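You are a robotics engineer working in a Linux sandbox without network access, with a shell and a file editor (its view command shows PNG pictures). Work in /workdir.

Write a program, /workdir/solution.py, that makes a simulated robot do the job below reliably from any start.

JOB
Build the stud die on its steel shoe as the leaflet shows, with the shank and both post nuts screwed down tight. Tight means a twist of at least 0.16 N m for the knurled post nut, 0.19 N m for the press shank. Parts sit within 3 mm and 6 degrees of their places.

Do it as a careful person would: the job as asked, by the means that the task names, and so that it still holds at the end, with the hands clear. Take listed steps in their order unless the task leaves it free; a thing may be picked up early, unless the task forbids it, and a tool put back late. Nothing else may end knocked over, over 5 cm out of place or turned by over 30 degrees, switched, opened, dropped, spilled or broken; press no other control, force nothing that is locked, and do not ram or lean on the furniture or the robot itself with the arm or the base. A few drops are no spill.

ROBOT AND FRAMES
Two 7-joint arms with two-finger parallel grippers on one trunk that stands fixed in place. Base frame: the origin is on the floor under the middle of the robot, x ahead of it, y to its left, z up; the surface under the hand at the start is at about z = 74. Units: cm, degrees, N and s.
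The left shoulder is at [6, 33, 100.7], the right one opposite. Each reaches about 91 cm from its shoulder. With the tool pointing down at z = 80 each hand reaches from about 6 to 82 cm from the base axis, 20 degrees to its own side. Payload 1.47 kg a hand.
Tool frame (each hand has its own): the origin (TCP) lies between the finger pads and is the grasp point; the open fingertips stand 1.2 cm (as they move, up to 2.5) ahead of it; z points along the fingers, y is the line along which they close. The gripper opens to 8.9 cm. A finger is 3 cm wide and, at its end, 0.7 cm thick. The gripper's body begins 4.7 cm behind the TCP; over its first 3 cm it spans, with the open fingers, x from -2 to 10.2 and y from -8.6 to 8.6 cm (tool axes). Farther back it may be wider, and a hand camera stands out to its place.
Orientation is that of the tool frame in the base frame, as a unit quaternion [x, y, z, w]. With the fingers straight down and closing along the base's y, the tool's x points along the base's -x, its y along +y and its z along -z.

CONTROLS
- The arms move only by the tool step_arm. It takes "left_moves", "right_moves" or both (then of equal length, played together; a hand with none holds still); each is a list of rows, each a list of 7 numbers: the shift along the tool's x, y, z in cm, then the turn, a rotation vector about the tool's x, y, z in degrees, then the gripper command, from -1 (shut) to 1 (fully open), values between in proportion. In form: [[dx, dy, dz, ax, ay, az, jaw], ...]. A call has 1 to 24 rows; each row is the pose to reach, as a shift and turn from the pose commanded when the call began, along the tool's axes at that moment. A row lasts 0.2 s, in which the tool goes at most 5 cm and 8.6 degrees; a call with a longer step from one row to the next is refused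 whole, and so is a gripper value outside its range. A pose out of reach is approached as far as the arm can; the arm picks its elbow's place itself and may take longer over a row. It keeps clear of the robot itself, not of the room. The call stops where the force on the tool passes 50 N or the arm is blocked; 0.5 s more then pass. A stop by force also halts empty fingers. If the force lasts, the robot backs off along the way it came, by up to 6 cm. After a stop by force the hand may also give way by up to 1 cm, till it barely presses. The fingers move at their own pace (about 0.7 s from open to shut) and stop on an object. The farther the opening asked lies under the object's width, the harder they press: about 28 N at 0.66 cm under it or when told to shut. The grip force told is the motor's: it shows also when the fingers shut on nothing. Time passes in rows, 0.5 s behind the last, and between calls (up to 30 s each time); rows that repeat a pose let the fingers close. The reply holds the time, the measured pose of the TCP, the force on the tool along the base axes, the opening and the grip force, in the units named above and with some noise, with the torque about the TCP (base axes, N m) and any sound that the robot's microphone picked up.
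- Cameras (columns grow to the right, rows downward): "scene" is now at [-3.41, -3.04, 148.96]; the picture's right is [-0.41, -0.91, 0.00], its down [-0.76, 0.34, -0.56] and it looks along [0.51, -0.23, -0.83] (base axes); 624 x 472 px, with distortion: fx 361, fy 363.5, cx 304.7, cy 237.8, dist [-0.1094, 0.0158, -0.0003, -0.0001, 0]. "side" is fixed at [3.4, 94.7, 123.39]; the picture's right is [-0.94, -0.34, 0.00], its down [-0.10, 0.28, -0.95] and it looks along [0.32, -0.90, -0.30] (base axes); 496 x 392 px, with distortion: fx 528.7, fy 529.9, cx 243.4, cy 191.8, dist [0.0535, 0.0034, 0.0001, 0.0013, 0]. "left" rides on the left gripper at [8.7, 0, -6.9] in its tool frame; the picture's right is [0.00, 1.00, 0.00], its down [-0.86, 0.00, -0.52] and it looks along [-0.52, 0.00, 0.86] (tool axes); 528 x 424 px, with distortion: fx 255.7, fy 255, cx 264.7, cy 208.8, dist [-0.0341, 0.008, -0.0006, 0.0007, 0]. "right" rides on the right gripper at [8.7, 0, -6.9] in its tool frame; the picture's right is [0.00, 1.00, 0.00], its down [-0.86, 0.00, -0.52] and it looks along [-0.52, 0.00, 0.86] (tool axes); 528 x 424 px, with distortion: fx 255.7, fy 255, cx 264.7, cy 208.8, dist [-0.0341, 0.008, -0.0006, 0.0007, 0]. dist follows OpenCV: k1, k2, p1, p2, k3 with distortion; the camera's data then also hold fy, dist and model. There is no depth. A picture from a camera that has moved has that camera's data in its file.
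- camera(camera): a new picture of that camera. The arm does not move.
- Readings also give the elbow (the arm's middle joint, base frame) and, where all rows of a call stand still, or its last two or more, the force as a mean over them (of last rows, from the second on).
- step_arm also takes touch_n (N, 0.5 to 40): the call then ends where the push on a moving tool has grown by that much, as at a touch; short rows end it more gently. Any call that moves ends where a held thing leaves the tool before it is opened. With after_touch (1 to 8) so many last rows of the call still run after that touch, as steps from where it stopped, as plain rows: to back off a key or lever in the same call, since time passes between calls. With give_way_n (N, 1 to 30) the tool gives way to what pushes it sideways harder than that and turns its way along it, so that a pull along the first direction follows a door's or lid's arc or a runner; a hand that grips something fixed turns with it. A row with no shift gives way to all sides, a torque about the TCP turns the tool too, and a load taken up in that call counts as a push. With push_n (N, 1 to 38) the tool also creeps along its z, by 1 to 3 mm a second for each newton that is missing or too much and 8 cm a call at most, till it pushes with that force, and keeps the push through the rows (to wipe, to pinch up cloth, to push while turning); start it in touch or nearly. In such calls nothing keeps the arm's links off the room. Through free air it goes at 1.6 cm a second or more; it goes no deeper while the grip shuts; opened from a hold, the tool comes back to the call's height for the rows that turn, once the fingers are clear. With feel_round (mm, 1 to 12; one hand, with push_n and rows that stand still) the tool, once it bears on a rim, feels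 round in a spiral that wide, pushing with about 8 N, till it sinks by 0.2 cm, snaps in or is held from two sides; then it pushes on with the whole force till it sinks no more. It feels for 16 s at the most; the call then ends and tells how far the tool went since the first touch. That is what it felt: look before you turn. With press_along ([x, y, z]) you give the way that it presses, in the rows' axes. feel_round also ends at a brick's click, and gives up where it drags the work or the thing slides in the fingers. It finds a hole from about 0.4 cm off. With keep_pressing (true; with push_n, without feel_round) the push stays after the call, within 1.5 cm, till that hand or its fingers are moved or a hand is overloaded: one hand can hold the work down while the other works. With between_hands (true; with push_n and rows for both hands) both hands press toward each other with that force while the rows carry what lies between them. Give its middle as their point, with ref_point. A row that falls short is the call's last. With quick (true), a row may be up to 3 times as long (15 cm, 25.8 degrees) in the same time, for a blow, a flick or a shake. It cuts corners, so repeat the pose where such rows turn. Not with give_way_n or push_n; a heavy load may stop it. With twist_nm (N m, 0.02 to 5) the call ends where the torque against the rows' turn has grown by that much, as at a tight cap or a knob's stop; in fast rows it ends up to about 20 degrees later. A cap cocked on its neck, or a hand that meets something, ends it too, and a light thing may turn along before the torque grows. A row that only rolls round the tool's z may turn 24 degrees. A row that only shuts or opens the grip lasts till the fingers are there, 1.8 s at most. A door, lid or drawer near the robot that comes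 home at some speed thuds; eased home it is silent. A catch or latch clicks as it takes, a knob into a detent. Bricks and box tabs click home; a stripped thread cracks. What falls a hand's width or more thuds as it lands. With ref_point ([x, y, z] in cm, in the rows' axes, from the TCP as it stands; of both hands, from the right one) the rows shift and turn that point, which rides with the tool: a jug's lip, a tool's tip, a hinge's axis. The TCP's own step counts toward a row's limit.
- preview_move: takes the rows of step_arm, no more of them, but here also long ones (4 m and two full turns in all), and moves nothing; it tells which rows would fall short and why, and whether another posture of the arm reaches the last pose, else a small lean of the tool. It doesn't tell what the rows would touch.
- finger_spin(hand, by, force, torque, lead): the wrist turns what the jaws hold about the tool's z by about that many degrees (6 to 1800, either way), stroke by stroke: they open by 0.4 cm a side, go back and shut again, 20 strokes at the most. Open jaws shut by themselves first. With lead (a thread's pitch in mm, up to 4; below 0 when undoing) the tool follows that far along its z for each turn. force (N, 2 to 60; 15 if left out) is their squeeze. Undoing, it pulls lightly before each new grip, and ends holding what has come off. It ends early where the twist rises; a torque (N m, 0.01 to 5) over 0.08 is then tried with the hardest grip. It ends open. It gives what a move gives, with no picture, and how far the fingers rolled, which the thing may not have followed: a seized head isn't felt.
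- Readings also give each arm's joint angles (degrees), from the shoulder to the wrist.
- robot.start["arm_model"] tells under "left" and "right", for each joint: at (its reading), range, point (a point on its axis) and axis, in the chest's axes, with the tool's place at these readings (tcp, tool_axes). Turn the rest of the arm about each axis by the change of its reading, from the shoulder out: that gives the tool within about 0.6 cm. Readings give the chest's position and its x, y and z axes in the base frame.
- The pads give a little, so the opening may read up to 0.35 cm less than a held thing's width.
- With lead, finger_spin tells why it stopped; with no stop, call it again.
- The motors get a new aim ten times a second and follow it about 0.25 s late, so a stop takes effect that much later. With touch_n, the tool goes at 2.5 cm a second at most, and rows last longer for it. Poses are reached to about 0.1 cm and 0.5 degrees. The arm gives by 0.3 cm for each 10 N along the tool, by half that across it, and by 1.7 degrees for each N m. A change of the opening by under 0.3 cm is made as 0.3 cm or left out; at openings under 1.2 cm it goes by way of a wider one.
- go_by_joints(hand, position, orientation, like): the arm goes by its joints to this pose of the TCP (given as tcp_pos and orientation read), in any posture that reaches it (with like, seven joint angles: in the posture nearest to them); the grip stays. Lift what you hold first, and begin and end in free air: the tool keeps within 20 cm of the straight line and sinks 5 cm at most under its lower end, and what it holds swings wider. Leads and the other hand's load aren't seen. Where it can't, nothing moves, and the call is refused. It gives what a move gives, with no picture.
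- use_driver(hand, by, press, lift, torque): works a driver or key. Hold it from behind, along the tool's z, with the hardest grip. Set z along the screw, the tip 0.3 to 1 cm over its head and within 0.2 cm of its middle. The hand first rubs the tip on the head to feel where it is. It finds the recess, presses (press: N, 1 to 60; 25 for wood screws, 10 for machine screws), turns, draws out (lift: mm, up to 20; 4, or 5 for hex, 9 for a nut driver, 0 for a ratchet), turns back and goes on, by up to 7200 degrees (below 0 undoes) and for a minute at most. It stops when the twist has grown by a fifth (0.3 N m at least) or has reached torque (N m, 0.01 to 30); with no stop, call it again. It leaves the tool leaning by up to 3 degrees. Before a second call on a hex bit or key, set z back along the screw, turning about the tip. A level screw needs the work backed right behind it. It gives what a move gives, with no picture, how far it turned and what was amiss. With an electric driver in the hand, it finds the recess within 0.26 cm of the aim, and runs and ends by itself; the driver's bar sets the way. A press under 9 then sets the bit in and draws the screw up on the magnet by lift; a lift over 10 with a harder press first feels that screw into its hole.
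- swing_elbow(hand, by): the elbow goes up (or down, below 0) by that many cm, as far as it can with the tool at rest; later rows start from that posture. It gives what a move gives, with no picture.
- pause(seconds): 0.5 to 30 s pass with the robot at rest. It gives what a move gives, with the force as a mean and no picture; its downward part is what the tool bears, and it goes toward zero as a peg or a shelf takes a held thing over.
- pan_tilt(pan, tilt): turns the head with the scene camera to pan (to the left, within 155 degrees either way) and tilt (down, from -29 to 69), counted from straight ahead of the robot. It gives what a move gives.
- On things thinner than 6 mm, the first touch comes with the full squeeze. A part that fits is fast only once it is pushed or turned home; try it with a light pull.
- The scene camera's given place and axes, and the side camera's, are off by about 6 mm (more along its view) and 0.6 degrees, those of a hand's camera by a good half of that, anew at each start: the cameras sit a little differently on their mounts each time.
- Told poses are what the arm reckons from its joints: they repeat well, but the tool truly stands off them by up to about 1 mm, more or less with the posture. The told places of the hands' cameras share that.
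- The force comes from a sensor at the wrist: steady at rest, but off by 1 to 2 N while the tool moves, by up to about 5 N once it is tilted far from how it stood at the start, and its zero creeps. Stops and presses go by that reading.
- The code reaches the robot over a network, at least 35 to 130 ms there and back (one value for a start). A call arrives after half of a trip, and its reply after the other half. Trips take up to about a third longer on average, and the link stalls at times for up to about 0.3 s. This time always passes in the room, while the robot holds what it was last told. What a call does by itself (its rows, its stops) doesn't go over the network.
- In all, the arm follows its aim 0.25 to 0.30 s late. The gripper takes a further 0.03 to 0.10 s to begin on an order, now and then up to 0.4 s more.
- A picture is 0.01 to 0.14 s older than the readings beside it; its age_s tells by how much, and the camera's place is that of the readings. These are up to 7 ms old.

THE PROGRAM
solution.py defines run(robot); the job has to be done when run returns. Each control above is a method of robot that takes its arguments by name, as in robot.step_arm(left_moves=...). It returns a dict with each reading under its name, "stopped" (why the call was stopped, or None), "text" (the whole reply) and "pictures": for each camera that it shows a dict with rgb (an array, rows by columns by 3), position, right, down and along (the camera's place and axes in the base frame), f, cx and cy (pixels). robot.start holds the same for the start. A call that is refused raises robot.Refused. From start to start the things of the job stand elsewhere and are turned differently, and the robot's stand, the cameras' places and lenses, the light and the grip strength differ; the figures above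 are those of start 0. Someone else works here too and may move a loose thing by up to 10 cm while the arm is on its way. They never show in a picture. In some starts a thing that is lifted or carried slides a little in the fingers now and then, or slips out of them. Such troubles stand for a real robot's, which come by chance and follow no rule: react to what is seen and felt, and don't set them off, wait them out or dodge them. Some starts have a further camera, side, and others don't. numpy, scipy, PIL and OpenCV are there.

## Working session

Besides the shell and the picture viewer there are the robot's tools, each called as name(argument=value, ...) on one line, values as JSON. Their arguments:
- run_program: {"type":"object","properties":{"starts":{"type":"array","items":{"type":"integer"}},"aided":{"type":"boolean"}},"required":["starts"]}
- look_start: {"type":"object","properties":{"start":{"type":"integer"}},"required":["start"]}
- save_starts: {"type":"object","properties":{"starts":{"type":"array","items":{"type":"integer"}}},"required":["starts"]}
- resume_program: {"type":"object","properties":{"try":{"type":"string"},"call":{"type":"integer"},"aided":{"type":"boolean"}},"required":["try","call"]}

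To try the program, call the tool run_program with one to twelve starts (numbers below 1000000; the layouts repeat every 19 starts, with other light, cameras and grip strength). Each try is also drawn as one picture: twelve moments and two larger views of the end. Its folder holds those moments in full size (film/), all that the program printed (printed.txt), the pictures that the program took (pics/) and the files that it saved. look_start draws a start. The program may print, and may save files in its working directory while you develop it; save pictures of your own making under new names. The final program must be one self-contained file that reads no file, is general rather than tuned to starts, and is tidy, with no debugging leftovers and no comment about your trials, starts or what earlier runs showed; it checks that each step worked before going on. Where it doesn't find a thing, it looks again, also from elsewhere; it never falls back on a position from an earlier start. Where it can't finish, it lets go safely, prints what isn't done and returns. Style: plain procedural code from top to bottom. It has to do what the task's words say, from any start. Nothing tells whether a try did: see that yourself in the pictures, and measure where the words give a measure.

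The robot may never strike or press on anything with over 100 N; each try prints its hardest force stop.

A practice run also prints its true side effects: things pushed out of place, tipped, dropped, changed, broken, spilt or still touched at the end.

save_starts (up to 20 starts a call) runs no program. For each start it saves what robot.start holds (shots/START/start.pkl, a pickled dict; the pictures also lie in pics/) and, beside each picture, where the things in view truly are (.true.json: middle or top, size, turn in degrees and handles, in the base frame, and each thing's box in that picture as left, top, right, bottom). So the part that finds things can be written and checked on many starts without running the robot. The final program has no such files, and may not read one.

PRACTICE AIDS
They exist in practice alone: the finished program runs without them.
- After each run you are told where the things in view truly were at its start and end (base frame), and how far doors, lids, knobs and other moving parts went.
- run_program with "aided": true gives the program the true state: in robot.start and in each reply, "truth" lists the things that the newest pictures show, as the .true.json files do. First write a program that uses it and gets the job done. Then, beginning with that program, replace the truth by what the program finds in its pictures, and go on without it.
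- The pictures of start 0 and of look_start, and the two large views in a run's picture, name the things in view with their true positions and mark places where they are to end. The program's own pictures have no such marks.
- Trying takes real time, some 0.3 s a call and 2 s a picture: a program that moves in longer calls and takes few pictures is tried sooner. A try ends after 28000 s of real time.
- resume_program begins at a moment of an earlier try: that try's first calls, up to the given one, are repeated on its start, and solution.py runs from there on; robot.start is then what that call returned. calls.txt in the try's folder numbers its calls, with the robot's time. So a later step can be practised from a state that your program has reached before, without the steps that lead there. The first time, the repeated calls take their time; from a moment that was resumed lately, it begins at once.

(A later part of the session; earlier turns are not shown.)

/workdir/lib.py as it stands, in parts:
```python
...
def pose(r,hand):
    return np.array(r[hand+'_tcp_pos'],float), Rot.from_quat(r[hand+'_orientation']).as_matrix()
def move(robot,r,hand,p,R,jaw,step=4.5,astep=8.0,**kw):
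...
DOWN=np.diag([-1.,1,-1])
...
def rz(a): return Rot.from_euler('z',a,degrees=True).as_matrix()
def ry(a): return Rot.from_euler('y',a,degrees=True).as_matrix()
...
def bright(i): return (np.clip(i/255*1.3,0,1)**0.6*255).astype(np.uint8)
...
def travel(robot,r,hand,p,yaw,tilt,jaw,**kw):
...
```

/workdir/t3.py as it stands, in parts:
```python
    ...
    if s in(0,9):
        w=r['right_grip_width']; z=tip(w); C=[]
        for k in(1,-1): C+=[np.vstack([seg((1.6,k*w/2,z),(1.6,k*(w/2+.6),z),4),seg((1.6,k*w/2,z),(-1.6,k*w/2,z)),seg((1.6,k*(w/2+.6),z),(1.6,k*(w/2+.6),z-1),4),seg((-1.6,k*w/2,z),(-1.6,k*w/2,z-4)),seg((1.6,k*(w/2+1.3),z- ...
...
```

View /workdir/tmp/a.png

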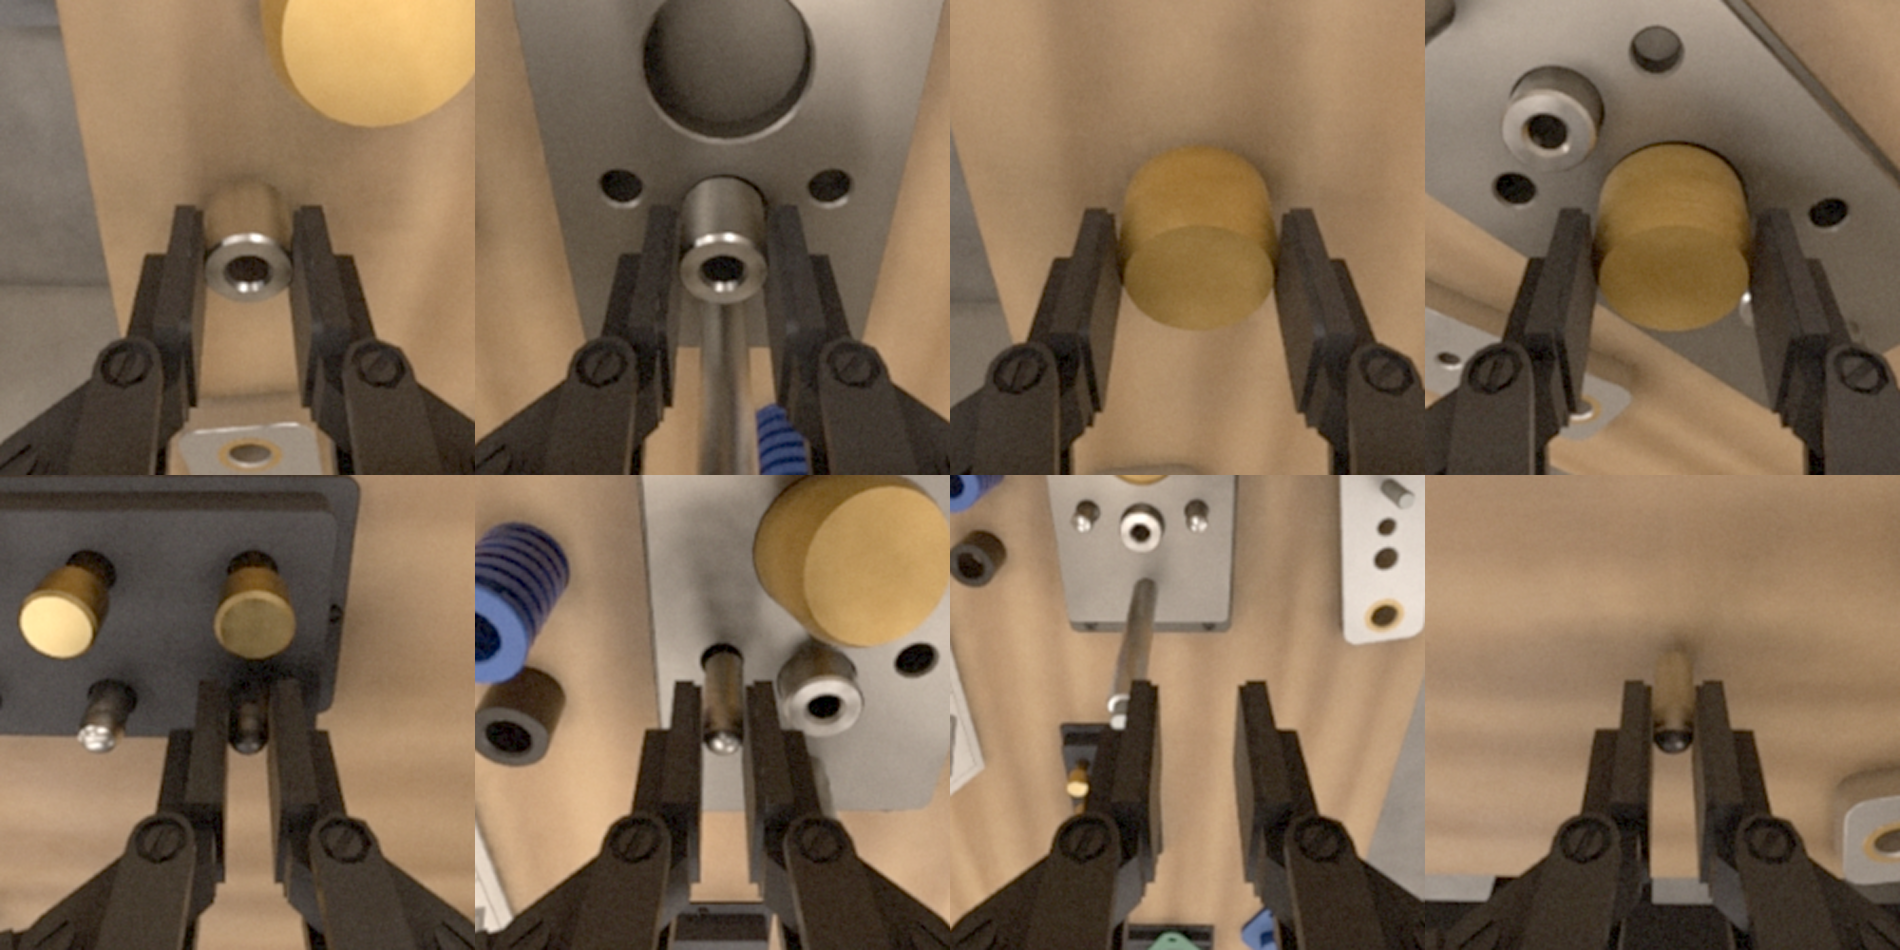

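```bash
cd /workdir
cat > solution.py <<'E'
import sys; sys.path.insert(0,'/workdir')
from lib import *
def tip(w): return 2.53-5.5+np.sqrt(5.5**2-(w/2-.9)**2)
def run(robot):
    r=robot.start; H='right'
    J=lambda w:w/4.44-1
    def st(t): print(t,'|',(r['stopped'] or '')[:17],r['right_tcp_pos'],r['right_ft_force'],r['right_wrist_torque'],r['right_grip_width'])
    def go(p,yaw,jaw,**kw):
        nonlocal r; r=travel(robot,r,H,p,yaw,0,jaw,**kw)
    def down(z,jaw,step=0.15,**kw):
        nonlocal r; p,R=pose(r,H); r=move(robot,r,H,[p[0],p[1],z],R,jaw,step=step,**kw)
    def grip(j):
        nonlocal r; r=robot.step_arm(right_moves=[[0,0,0,0,0,0,j]]*3)
    def pick(xy,top,w,depth,yaw):
        z=top-depth+tip(w); go([*xy,98],yaw,J(w+1.2)); go([*xy,z],yaw,J(w+1.2)); grip(-1); st('grip'); robot.camera(camera=H); go([*xy,98],yaw,-1); st('up'); return z
    def put(xy,z,zend,yaw,w):
        nonlocal r
        go([*xy,98],yaw,-1); go([*xy,z+1],yaw,-1); robot.camera(camera=H); down(zend,-1,touch_n=5); st('touch')
        grip(J(w+.8)); down(98,J(w+.8),step=3); robot.camera(camera=H)
    def probe(t,xy,z,yaw=-180):
        go([*xy,93],yaw,-1); go([*xy,z+3.3],yaw,-1); down(z+1.5,-1,touch_n=3); print(t,round(r['right_tcp_pos'][2]-2.5,2)); down(93,-1,step=3)
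    r=travel(robot,r,'left',[30,40,106],-120,0,1)
    go([42,-10,96],-90,1)
    S=np.array([50,-29.94])
    probe('table',(42,-40),74); probe('shoe',S+[-4.3,0],76.4,-180+0*90) if 0 else None
    probe('shoe',S+[-4,0],76.4,-120)
    probe('post',S+[0,8.8],88.5); probe('plate',(37,-33.7),75.3); probe('nut',(33.9,-49.15),75.4); probe('rack',(54,1),76,-90);probe('shank',(60.4,-62.5),76.6)
    for k,xy in ((1,(36.4,9.35)),(-1,(60.8,-22.65))):
        z=pick(xy,76.5,3,1.,-90); put(S+[0,8.8*k],z+14.5,86,-180,3)
    for k,xy in ((1,(53.3,-50.15)),(-1,(59.8,-28.35))):
        z=pick(xy,78.5,3.1,1.,-180 if k==1 else -135); put(S+[0,8.8*k],z+14.5,86,-180,3.1)
    z=pick((35.9,-27.24),75.2,5.4,1.,-80.1); put(S,z+14.5,z+8,-90,5.4)
    z=pick((56,3.05),79.2,2.2,.6,-180); put(S+[0,4.6],z+10.5,z+5,-180,2.2)
    z=pick((56,7.05),79.2,2.2,.6,-180); put(S+[0,-4.6],z+10.5,z+5,-180,2.2)
    z=pick((37.9,-61.05),75,4.4,.8,-116); put(S,z+14,z+10,-90,4.4)
    z=pick((56,-.95),78.5,1.6,.7,-180); put(S+[0,2.5],z+12.5,z+7,-180,1.6)
    go([44,-30,96],-180,1); robot.camera(camera=H); go([58,-30,92],-0-25,1); robot.camera(camera=H)
E
```

```text
(no output)
```

run_program(starts=[0])

```text
start 0: the program ran to its end; ended at 301 s after 155 calls; force stops 2, the hardest at 50 N; side effects: none; picture: runs/008_start0/film.png
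truly, at the start (base frame, cm): bronze pilot middle [36.5, -0.9, 75.6], turned 69.0 degrees; nest pin middle [52.0, 7.0, 76.0], turned -90.0 degrees; nest pin middle [52.0, 3.0, 76.0], turned -90.0 degrees; nest pin middle [52.0, -1.0, 76.0], turned -90.0 degrees; nest pin middle [52.0, -5.0, 76.0], turned -90.0 degrees; punch plate middle [35.9, -27.3, 76.1], turned -80.0 degrees; keeper plate middle [37.9, -61.1, 74.5], turned -116.0 degrees; anvil middle [34.2, -7.3, 75.3], turned 154.0 degrees; stop collar middle [60.8, -22.7, 75.3], turned -19.0 degrees; die spring middle [53.3, -50.2, 76.2], turned -16.0 degrees; punch middle [56.0, 7.0, 76.7], turned -90.0 degrees; headed dowel middle [56.0, -1.0, 76.4], turned -90.0 degrees; anvil middle [40.4, 15.2, 75.3], turned 163.0 degrees; stop collar middle [36.4, 9.3, 75.3], turned -175.0 degrees; die spring middle [59.8, -28.4, 76.2], turned -134.0 degrees; punch middle [56.0, 3.0, 76.7], turned -90.0 degrees
truly, at the end (base frame, cm): bronze pilot middle [36.5, -0.9, 75.6], turned 69.0 degrees; nest pin middle [52.0, 7.0, 76.0], turned -90.0 degrees; nest pin middle [52.0, 3.0, 76.0], turned -90.0 degrees; nest pin middle [52.0, -1.0, 76.0], turned -90.0 degrees; nest pin middle [52.0, -5.0, 76.0], turned -90.0 degrees; punch plate middle [50.0, -30.0, 85.6], turned -90.0 degrees; keeper plate middle [50.0, -30.0, 86.3], turned -91.0 degrees; anvil middle [34.2, -7.3, 75.3], turned 154.0 degrees; stop collar middle [50.0, -38.8, 77.8], turned -98.0 degrees; die spring middle [50.0, -21.2, 81.2], turned -15.0 degrees; punch middle [50.0, -34.5, 83.3], turned -90.0 degrees; headed dowel middle [50.0, -27.4, 85.9], turned -90.0 degrees; anvil middle [40.4, 15.2, 75.3], turned 163.0 degrees; stop collar middle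 [50.0, -21.2, 77.8], turned 97.0 degrees; die spring middle [50.0, -38.8, 81.2], turned 179.0 degrees; punch middle [50.1, -25.3, 83.3], turned -90.0 degrees
table 76.77
shoe 79.34
post 88.4
plate 75.34
nut 75.23
rack 75.79
shank 76.36
grip |  [36.38, 9.39, 77.96] [0.0, -0.1, -0.1] [0.01, 0.01, 0.0] 3.0
up |  [36.46, 9.27, 98.0] [0.2, -0.2, -1.6] [0.03, 0.03, 0.0] 3.0
touch |  [50.02, -21.19, 86.06] [3.8, -0.3, -0.4] [-0.03, -0.07, 0.0] 3.0
grip |  [60.8, -22.6, 77.98] [-0.1, -0.2, -0.6] [0.04, -0.03, -0.01] 2.88
up |  [60.74, -22.69, 98.01] [-0.2, 0.0, -1.3] [0.0, -0.04, 0.0] 2.88
touch | stopped in row 18 [50.13, -38.8, 87.74] [5.0, -0.9, -2.4] [-0.02, -0.03, 0.0] 2.84
grip |  [53.29, -50.07, 80.09] [0.0, 0.2, -0.7] [0.05, 0.01, 0.0] 3.16
up |  [53.28, -50.24, 97.95] [-0.1, -0.1, -1.6] [0.01, -0.02, 0.0] 3.16
touch |  [50.01, -21.18, 86.04] [0.5, 0.1, -2.0] [-0.02, 0.02, 0.01] 3.16
grip |  [59.8, -28.29, 80.06] [0.0, -0.6, -0.4] [0.03, -0.04, 0.0] 3.0
up |  [59.77, -28.35, 97.94] [0.2, -0.1, -1.5] [0.01, 0.02, 0.0] 3.0
touch | stopped in row 13 [50.03, -38.8, 86.82] [5.7, -1.4, -3.2] [-0.04, -0.04, 0.0] 3.0
grip |  [35.94, -27.3, 76.37] [-0.6, -1.2, 1.3] [0.09, 0.18, 0.15] 5.4
up |  [35.87, -27.16, 98.04] [0.2, 0.0, -4.7] [0.0, 0.02, 0.0] 5.4
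touch | stopped in row 20 [50.0, -29.93, 85.91] [0.0, 0.2, -3.2] [-0.1, -0.02, 0.02] 5.4
grip |  [55.97, 3.17, 81.1] [-0.2, -0.2, -0.3] [0.07, -0.05, 0.02] 2.2
up |  [56.02, 2.98, 98.08] [-0.1, -0.2, -1.5] [0.02, -0.03, 0.0] 2.2
touch | stopped in row 12 [50.03, -25.37, 87.68] [-0.9, -0.4, -0.4] [0.04, 0.0, 0.01] 2.2
grip |  [55.93, 7.05, 81.13] [0.1, 0.1, -0.4] [0.02, 0.01, 0.01] 2.2
up |  [55.99, 7.02, 97.99] [0.0, -0.4, -1.4] [0.04, 0.01, 0.01] 2.2
touch | stopped in row 12 [49.99, -34.56, 87.8] [0.3, 0.2, -0.8] [-0.05, 0.04, 0.02] 2.2
grip |  [37.82, -60.94, 76.61] [0.1, 0.2, -0.5] [-0.05, 0.02, 0.01] 4.4
up |  [37.88, -61.15, 97.97] [-0.1, -0.1, -1.8] [0.0, -0.02, 0.0] 4.4
touch | stopped in row 23 [50.02, -29.91, 88.46] [0.1, -0.3, -0.4] [-0.06, 0.01, 0.02] 4.4
grip |  [56.05, -0.91, 80.36] [0.2, 0.2, -0.8] [-0.01, 0.04, 0.0] 1.6
up |  [56.06, -0.98, 98.06] [-0.2, 0.0, -1.1] [0.01, -0.03, 0.01] 1.6
touch | stopped in row 7  [50.04, -27.43, 89.81] [0.0, -0.2, 0.0] [-0.01, 0.01, 0.01] 1.6
```

```bash
cd /workdir; cat runs/008_start0/printed.txt | cut -c1-400 | head -10; python3 - <<'E'
from lib import *
import glob
F=sorted(glob.glob('runs/008_start0/pics/*right.png'))[1:]
ims=[cv2.resize(bright(cv2.imread(F[k])[:400]),None,fx=.9,fy=.9,interpolation=cv2.INTER_AREA) for k in (1,7,11,12,13,14,16,21,22,25,26,27)]
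cv2.imwrite('tmp/a.png',np.vstack([np.hstack(ims[:4]),np.hstack(ims[4:8]),np.hstack(ims[8:])]))
E
```

```text
table 76.77
shoe 79.34
post 88.4
plate 75.34
nut 75.23
rack 75.79
shank 76.36
grip |  [36.38, 9.39, 77.96] [0.0, -0.1, -0.1] [0.01, 0.01, 0.0] 3.0
up |  [36.46, 9.27, 98.0] [0.2, -0.2, -1.6] [0.03, 0.03, 0.0] 3.0
touch |  [50.02, -21.19, 86.06] [3.8, -0.3, -0.4] [-0.03, -0.07, 0.0] 3.0
```

View /workdir/tmp/a.png

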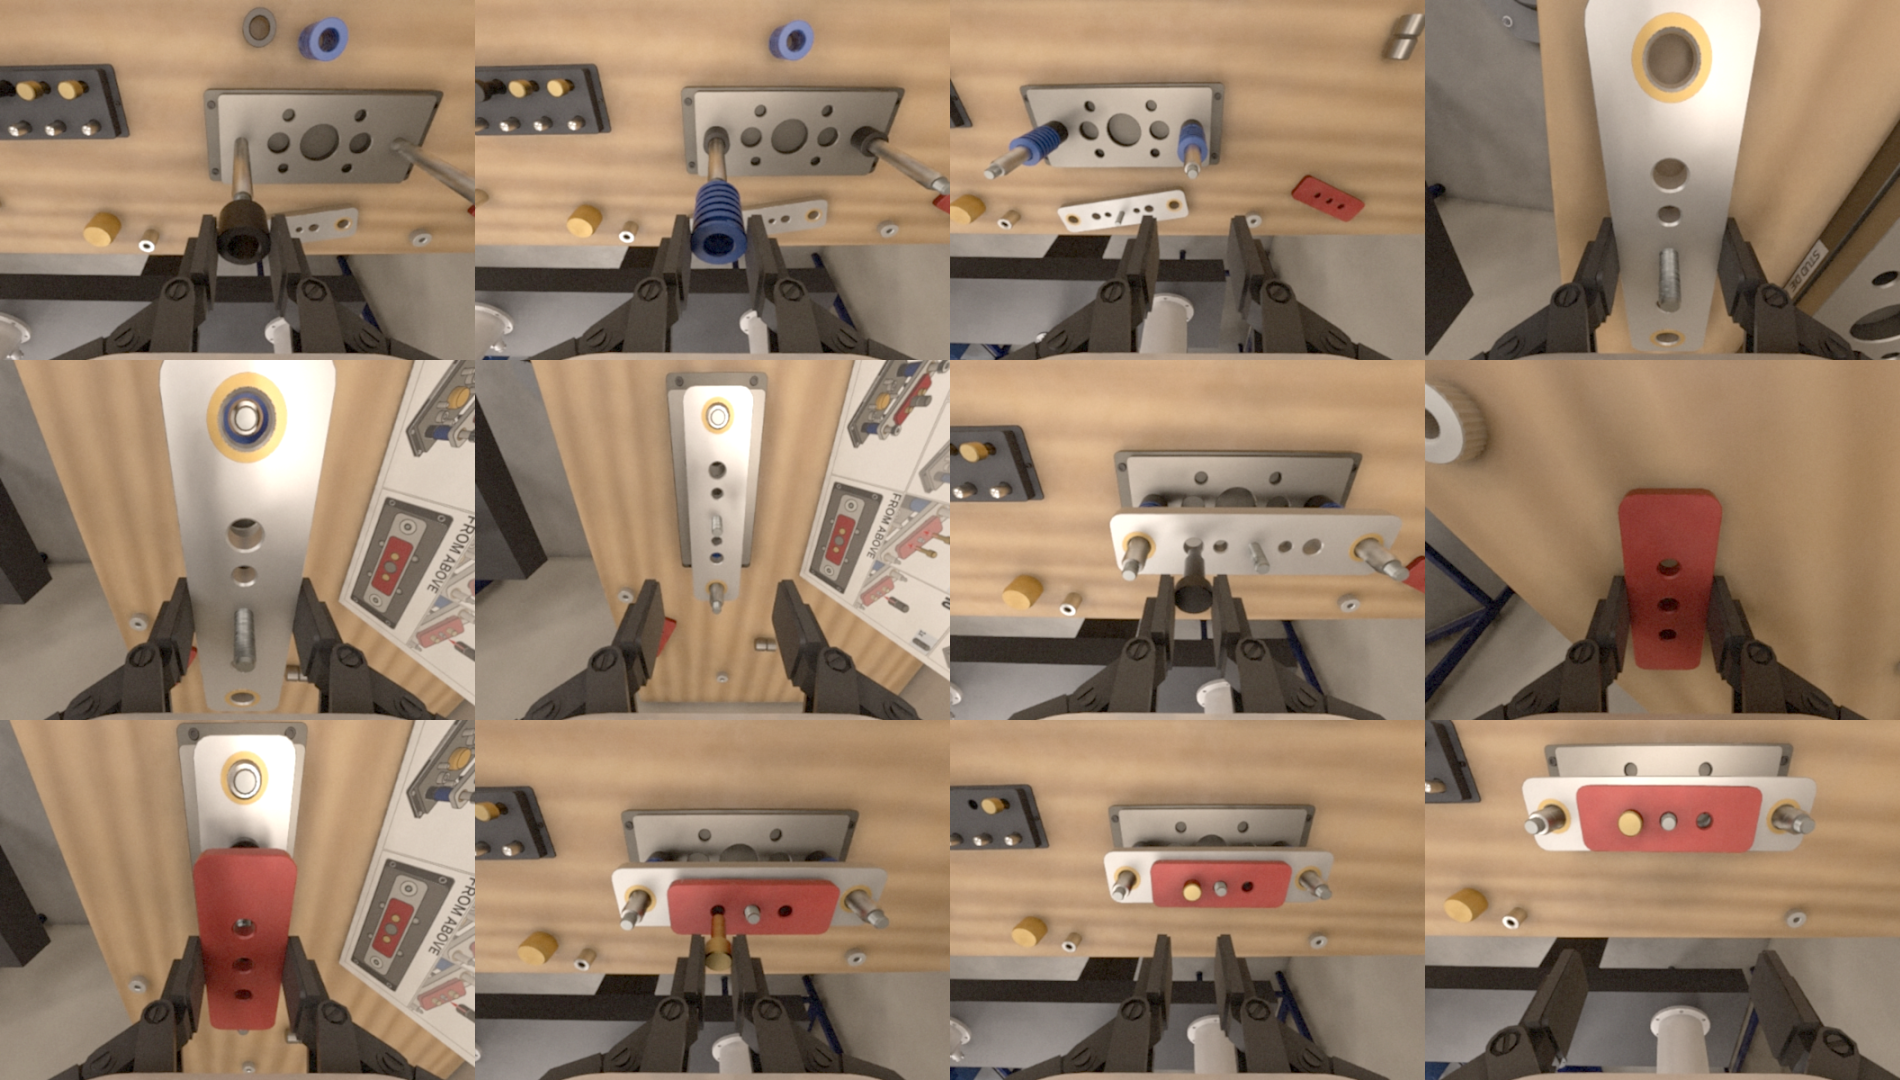

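```bash
cd /workdir
tail -3 runs/008_start0/calls.txt; cat > solution.py <<'E'
import sys; sys.path.insert(0,'/workdir')
from lib import *
def tip(w): return 2.53-5.5+np.sqrt(5.5**2-(w/2-.9)**2)
def run(robot):
    r=robot.pause(seconds=.5); H='right'
    J=lambda w:w/4.44-1
    def st(t): print(t,'|',(r['stopped'] or '')[:150],r['right_tcp_pos'],r['right_ft_force'],r['right_wrist_torque'],r['right_grip_width'],r['right_joint angles'],[ (k,v) for k,v in r.items() if not k.startswith(('left','right','chest','head','time','text','stopped','pictures','truth'))])
    def go(p,yaw,jaw,tilt=0,**kw):
        nonlocal r; r=travel(robot,r,H,p,yaw,tilt,jaw,**kw)
    def down(z,jaw,step=0.15,**kw):
        nonlocal r; p,R=pose(r,H); r=move(robot,r,H,[p[0],p[1],z],R,jaw,step=step,**kw)
    def grip(j):
        nonlocal r; r=robot.step_arm(right_moves=[[0,0,0,0,0,0,j]]*3)
    def pick(xy,top,w,depth,yaw):
        z=top-depth+tip(w); go([*xy,98],yaw,J(w+1.2)); go([*xy,z],yaw,J(w+1.2)); grip(-1); st('grip'); robot.camera(camera=H); go([*xy,98],yaw,-1); return z
    def put(xy,z,zend,yaw,w):
        nonlocal r
        go([*xy,98],yaw,-1); go([*xy,z+.7],yaw,-1); robot.camera(camera=H); down(zend,-1,touch_n=4); st('touch')
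    def spin(tq):
        nonlocal r
        for k in range(5):
            t=r['time']; r=robot.finger_spin(hand=H,by=720,force=15,torque=tq,lead=1.5); st('spin %.0f'%(r['time']-t)); robot.camera(camera=H)
            if r['stopped']: break
        print(r['text'][-300:])
        down(98,J(4.5),step=3); robot.camera(camera=H)
    S=np.array([50,-29.94])
    go([50,-30,98],-180,1)
    z=pick((56,-4.95),78.5,1.6,.7,-180); put(S+[0,-2.5],z+12.5,z+7,-180,1.6); grip(J(2.4)); down(98,J(2.4),step=3)
    c=np.array([60.4,-62.42,75.25]); yaw=175.5
    def tcp(c,yaw,tilt): R=rz(yaw)@ry(tilt)@DOWN; return c-R[:,2]*2.42
    p=tcp(c,yaw,45); go(p+[0,0,18],yaw,1); go(p+[0,0,5],yaw,J(4),45); robot.camera(camera=H); go(p,yaw,J(4),45); grip(-1); st('shank'); robot.camera(camera=H); go(p+[0,0,12],yaw,-1,45)
    c=np.array([42,-55,76.2]); yaw=-150; p=tcp(c,yaw,-45); go(p+[0,0,12],yaw,-1,0); go(p+[0,0,1],yaw,-1,-45); st('over'); robot.camera(camera=H); down(p[2]-1,-1,touch_n=3); st('stand'); grip(J(4)); down(88,J(4),step=3); robot.camera(camera=H)
    go([42,-55,90],yaw,-1); go([42,-55,82],yaw,-1);down(79,-1,touch_n=2); print('height',r['right_tcp_pos'][2]-76.5); go([42,-55,86],yaw,1); robot.camera(camera=H)
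    z=pick(c[:2],78.2,2.5,1.5,yaw); put(S,z+13.8,z+12,-180,2.5); spin(.3)
    z=pick((33.87,-49.15),75.2,2.8,1.,-180); put(S+[0,8.8],z+14.5,z+12,-180,2.8); spin(.25)
    z=pick((51.7,-75.6),75.2,2.8,1.,-180); put(S+[0,-8.8],z+14.5,z+12,-180,2.8); spin(.25)
E
```

```text
153 300.1 s step_arm
154 301.1 s step_arm
155 301.2 s camera
```

resume_program(try="008_start0", call=155)

```text
start 0: the program ran to its end; ended at 875 s after 87 calls; force stops 2, the hardest at 50 N; side effects: none; picture: runs/009_start0/film.png
truly, at the start (base frame, cm): bronze pilot middle [36.5, -0.9, 75.6], turned 69.0 degrees; nest pin middle [52.0, 7.0, 76.0], turned -90.0 degrees; nest pin middle [52.0, 3.0, 76.0], turned -90.0 degrees; nest pin middle [52.0, -1.0, 76.0], turned -90.0 degrees; nest pin middle [52.0, -5.0, 76.0], turned -90.0 degrees; punch plate middle [35.9, -27.3, 76.1], turned -80.0 degrees; keeper plate middle [37.9, -61.1, 74.5], turned -116.0 degrees; anvil middle [34.2, -7.3, 75.3], turned 154.0 degrees; stop collar middle [60.8, -22.7, 75.3], turned -19.0 degrees; die spring middle [53.3, -50.2, 76.2], turned -16.0 degrees; punch middle [56.0, 7.0, 76.7], turned -90.0 degrees; headed dowel middle [56.0, -1.0, 76.4], turned -90.0 degrees; anvil middle [40.4, 15.2, 75.3], turned 163.0 degrees; stop collar middle [36.4, 9.3, 75.3], turned -175.0 degrees; die spring middle [59.8, -28.4, 76.2], turned -134.0 degrees; punch middle [56.0, 3.0, 76.7], turned -90.0 degrees
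truly, at the end (base frame, cm): bronze pilot middle [36.5, -0.9, 75.6], turned 69.0 degrees; nest pin middle [52.0, 7.0, 76.0], turned -90.0 degrees; nest pin middle [52.0, 3.0, 76.0], turned -90.0 degrees; nest pin middle [52.0, -1.0, 76.0], turned -90.0 degrees; nest pin middle [52.0, -5.0, 76.0], turned -90.0 degrees; punch plate middle [50.0, -30.0, 85.6], turned -90.0 degrees; keeper plate middle [50.0, -30.0, 86.3], turned -91.0 degrees; anvil middle [34.2, -7.3, 75.3], turned 154.0 degrees; stop collar middle [50.0, -38.8, 77.8], turned -98.0 degrees; die spring middle [50.0, -21.2, 81.2], turned -15.0 degrees; punch middle [50.0, -34.6, 83.3], turned -90.0 degrees; headed dowel middle [50.0, -27.5, 85.9], turned -91.0 degrees; anvil middle [40.4, 15.2, 75.3], turned 163.0 degrees; stop collar middle [50.0, -21.2, 77.8], turned 96.0 degrees; die spring middle [50.0, -38.8, 81.2], turned 179.0 degrees; punch middle [50.1, -25.4, 83.3], turned -90.0 degrees
8.8, 1.2, 6.4, 125.3, -0.4, 53.4, 15.3] [('stops so far', '2, the hardest at 50 N')]
spin 49 |  [49.97, -21.19, 90.87] [0.3, -0.1, -0.5] [0.01, 0.03, 0.0] 4.08 [8.1, 0.7, 7.2, 126.5, -0.8, 52.0, 16.7] [('stops so far', '2, the hardest at 50 N'), ('fingers rolled', 720.0), ('strokes', 6)]
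spin 50 |  [49.97, -21.15, 90.52] [0.2, -0.3, -0.5] [0.04, 0.04, -0.02] 4.08 [7.6, 0.9, 8.0, 126.9, -1.8, 51.3, 17.9] [('stops so far', '2, the hardest at 50 N'), ('fingers rolled', 720.0), ('strokes', 6)]
spin 57 | the twist at the wrist rose to the torque asked for [49.89, -21.19, 90.2] [0.7, -0.1, -1.0] [0.0, 0.11, -0.01] 4.08 [7.5, 0.7, 8.0, 127.8, -1.4, 50.1, 14.4] [('stops so far', '2, the hardest at 50 N'), ('fingers rolled', 673.0), ('strokes', 7)]
4.4]
right_elbow: [11.4, -31.58, 129.89]
chest position: [-0.0, 0.0, 100.7]
chest axes: [[1.0, 0.0, 0.0], [0.0, 1.0, 0.0], [0.0, 0.0, 1.0]]
head pan, tilt: [-24.1, 56.0]
stops so far: 2, the hardest at 50 N
fingers rolled: 673.0
strokes: 7
stopped: the twist at the wrist rose to the torque asked for
grip |  [51.68, -75.58, 76.68] [0.5, 0.1, -0.2] [0.03, 0.08, 0.0] 2.68 [-30.9, 45.1, -15.5, 87.2, 14.3, 49.8, -51.3] [('stops so far', '2, the hardest at 50 N')]
touch | stopped in row 9 (right hand): the force on the tool changed by as much as was asked; the commanded pose now lies on the row's line, as far along as t [50.07, -38.8, 91.14] [0.9, -0.5, -0.6] [0.01, 0.05, -0.02] 2.68 [-3.8, -1.1, -3.7, 127.9, 0.0, 53.1, -7.5] [('stops so far', '2, the hardest at 50 N')]
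spin 49 |  [50.05, -38.77, 90.9] [1.0, -0.5, -0.8] [0.06, 0.16, -0.01] 4.08 [-3.7, -0.9, -3.6, 128.1, -0.4, 52.6, -6.8] [('stops so far', '2, the hardest at 50 N'), ('fingers rolled', 720.0), ('strokes', 6)]
spin 49 |  [49.96, -38.76, 90.6] [0.6, -0.2, -1.1] [0.0, 0.11, -0.01] 4.08 [-3.4, -1.3, -3.9, 129.3, -0.5, 51.2, -6.4] [('stops so far', '2, the hardest at 50 N'), ('fingers rolled', 720.0), ('strokes', 6)]
spin 57 | the twist at the wrist rose to the torque asked for [49.99, -38.78, 90.28] [0.3, -0.6, -1.0] [0.07, 0.05, -0.01] 4.08 [-3.7, -1.3, -3.8, 129.9, 0.0, 50.1, -8.7] [('stops so far', '2, the hardest at 50 N'), ('fingers rolled', 701.0), ('strokes', 7)]
8.7]
right_elbow: [10.61, -33.59, 130.1]
chest position: [-0.0, 0.0, 100.7]
chest axes: [[1.0, 0.0, 0.0], [0.0, 1.0, 0.0], [0.0, 0.0, 1.0]]
head pan, tilt: [-24.1, 56.0]
stops so far: 2, the hardest at 50 N
fingers rolled: 701.0
strokes: 7
stopped: the twist at the wrist rose to the torque asked for
```

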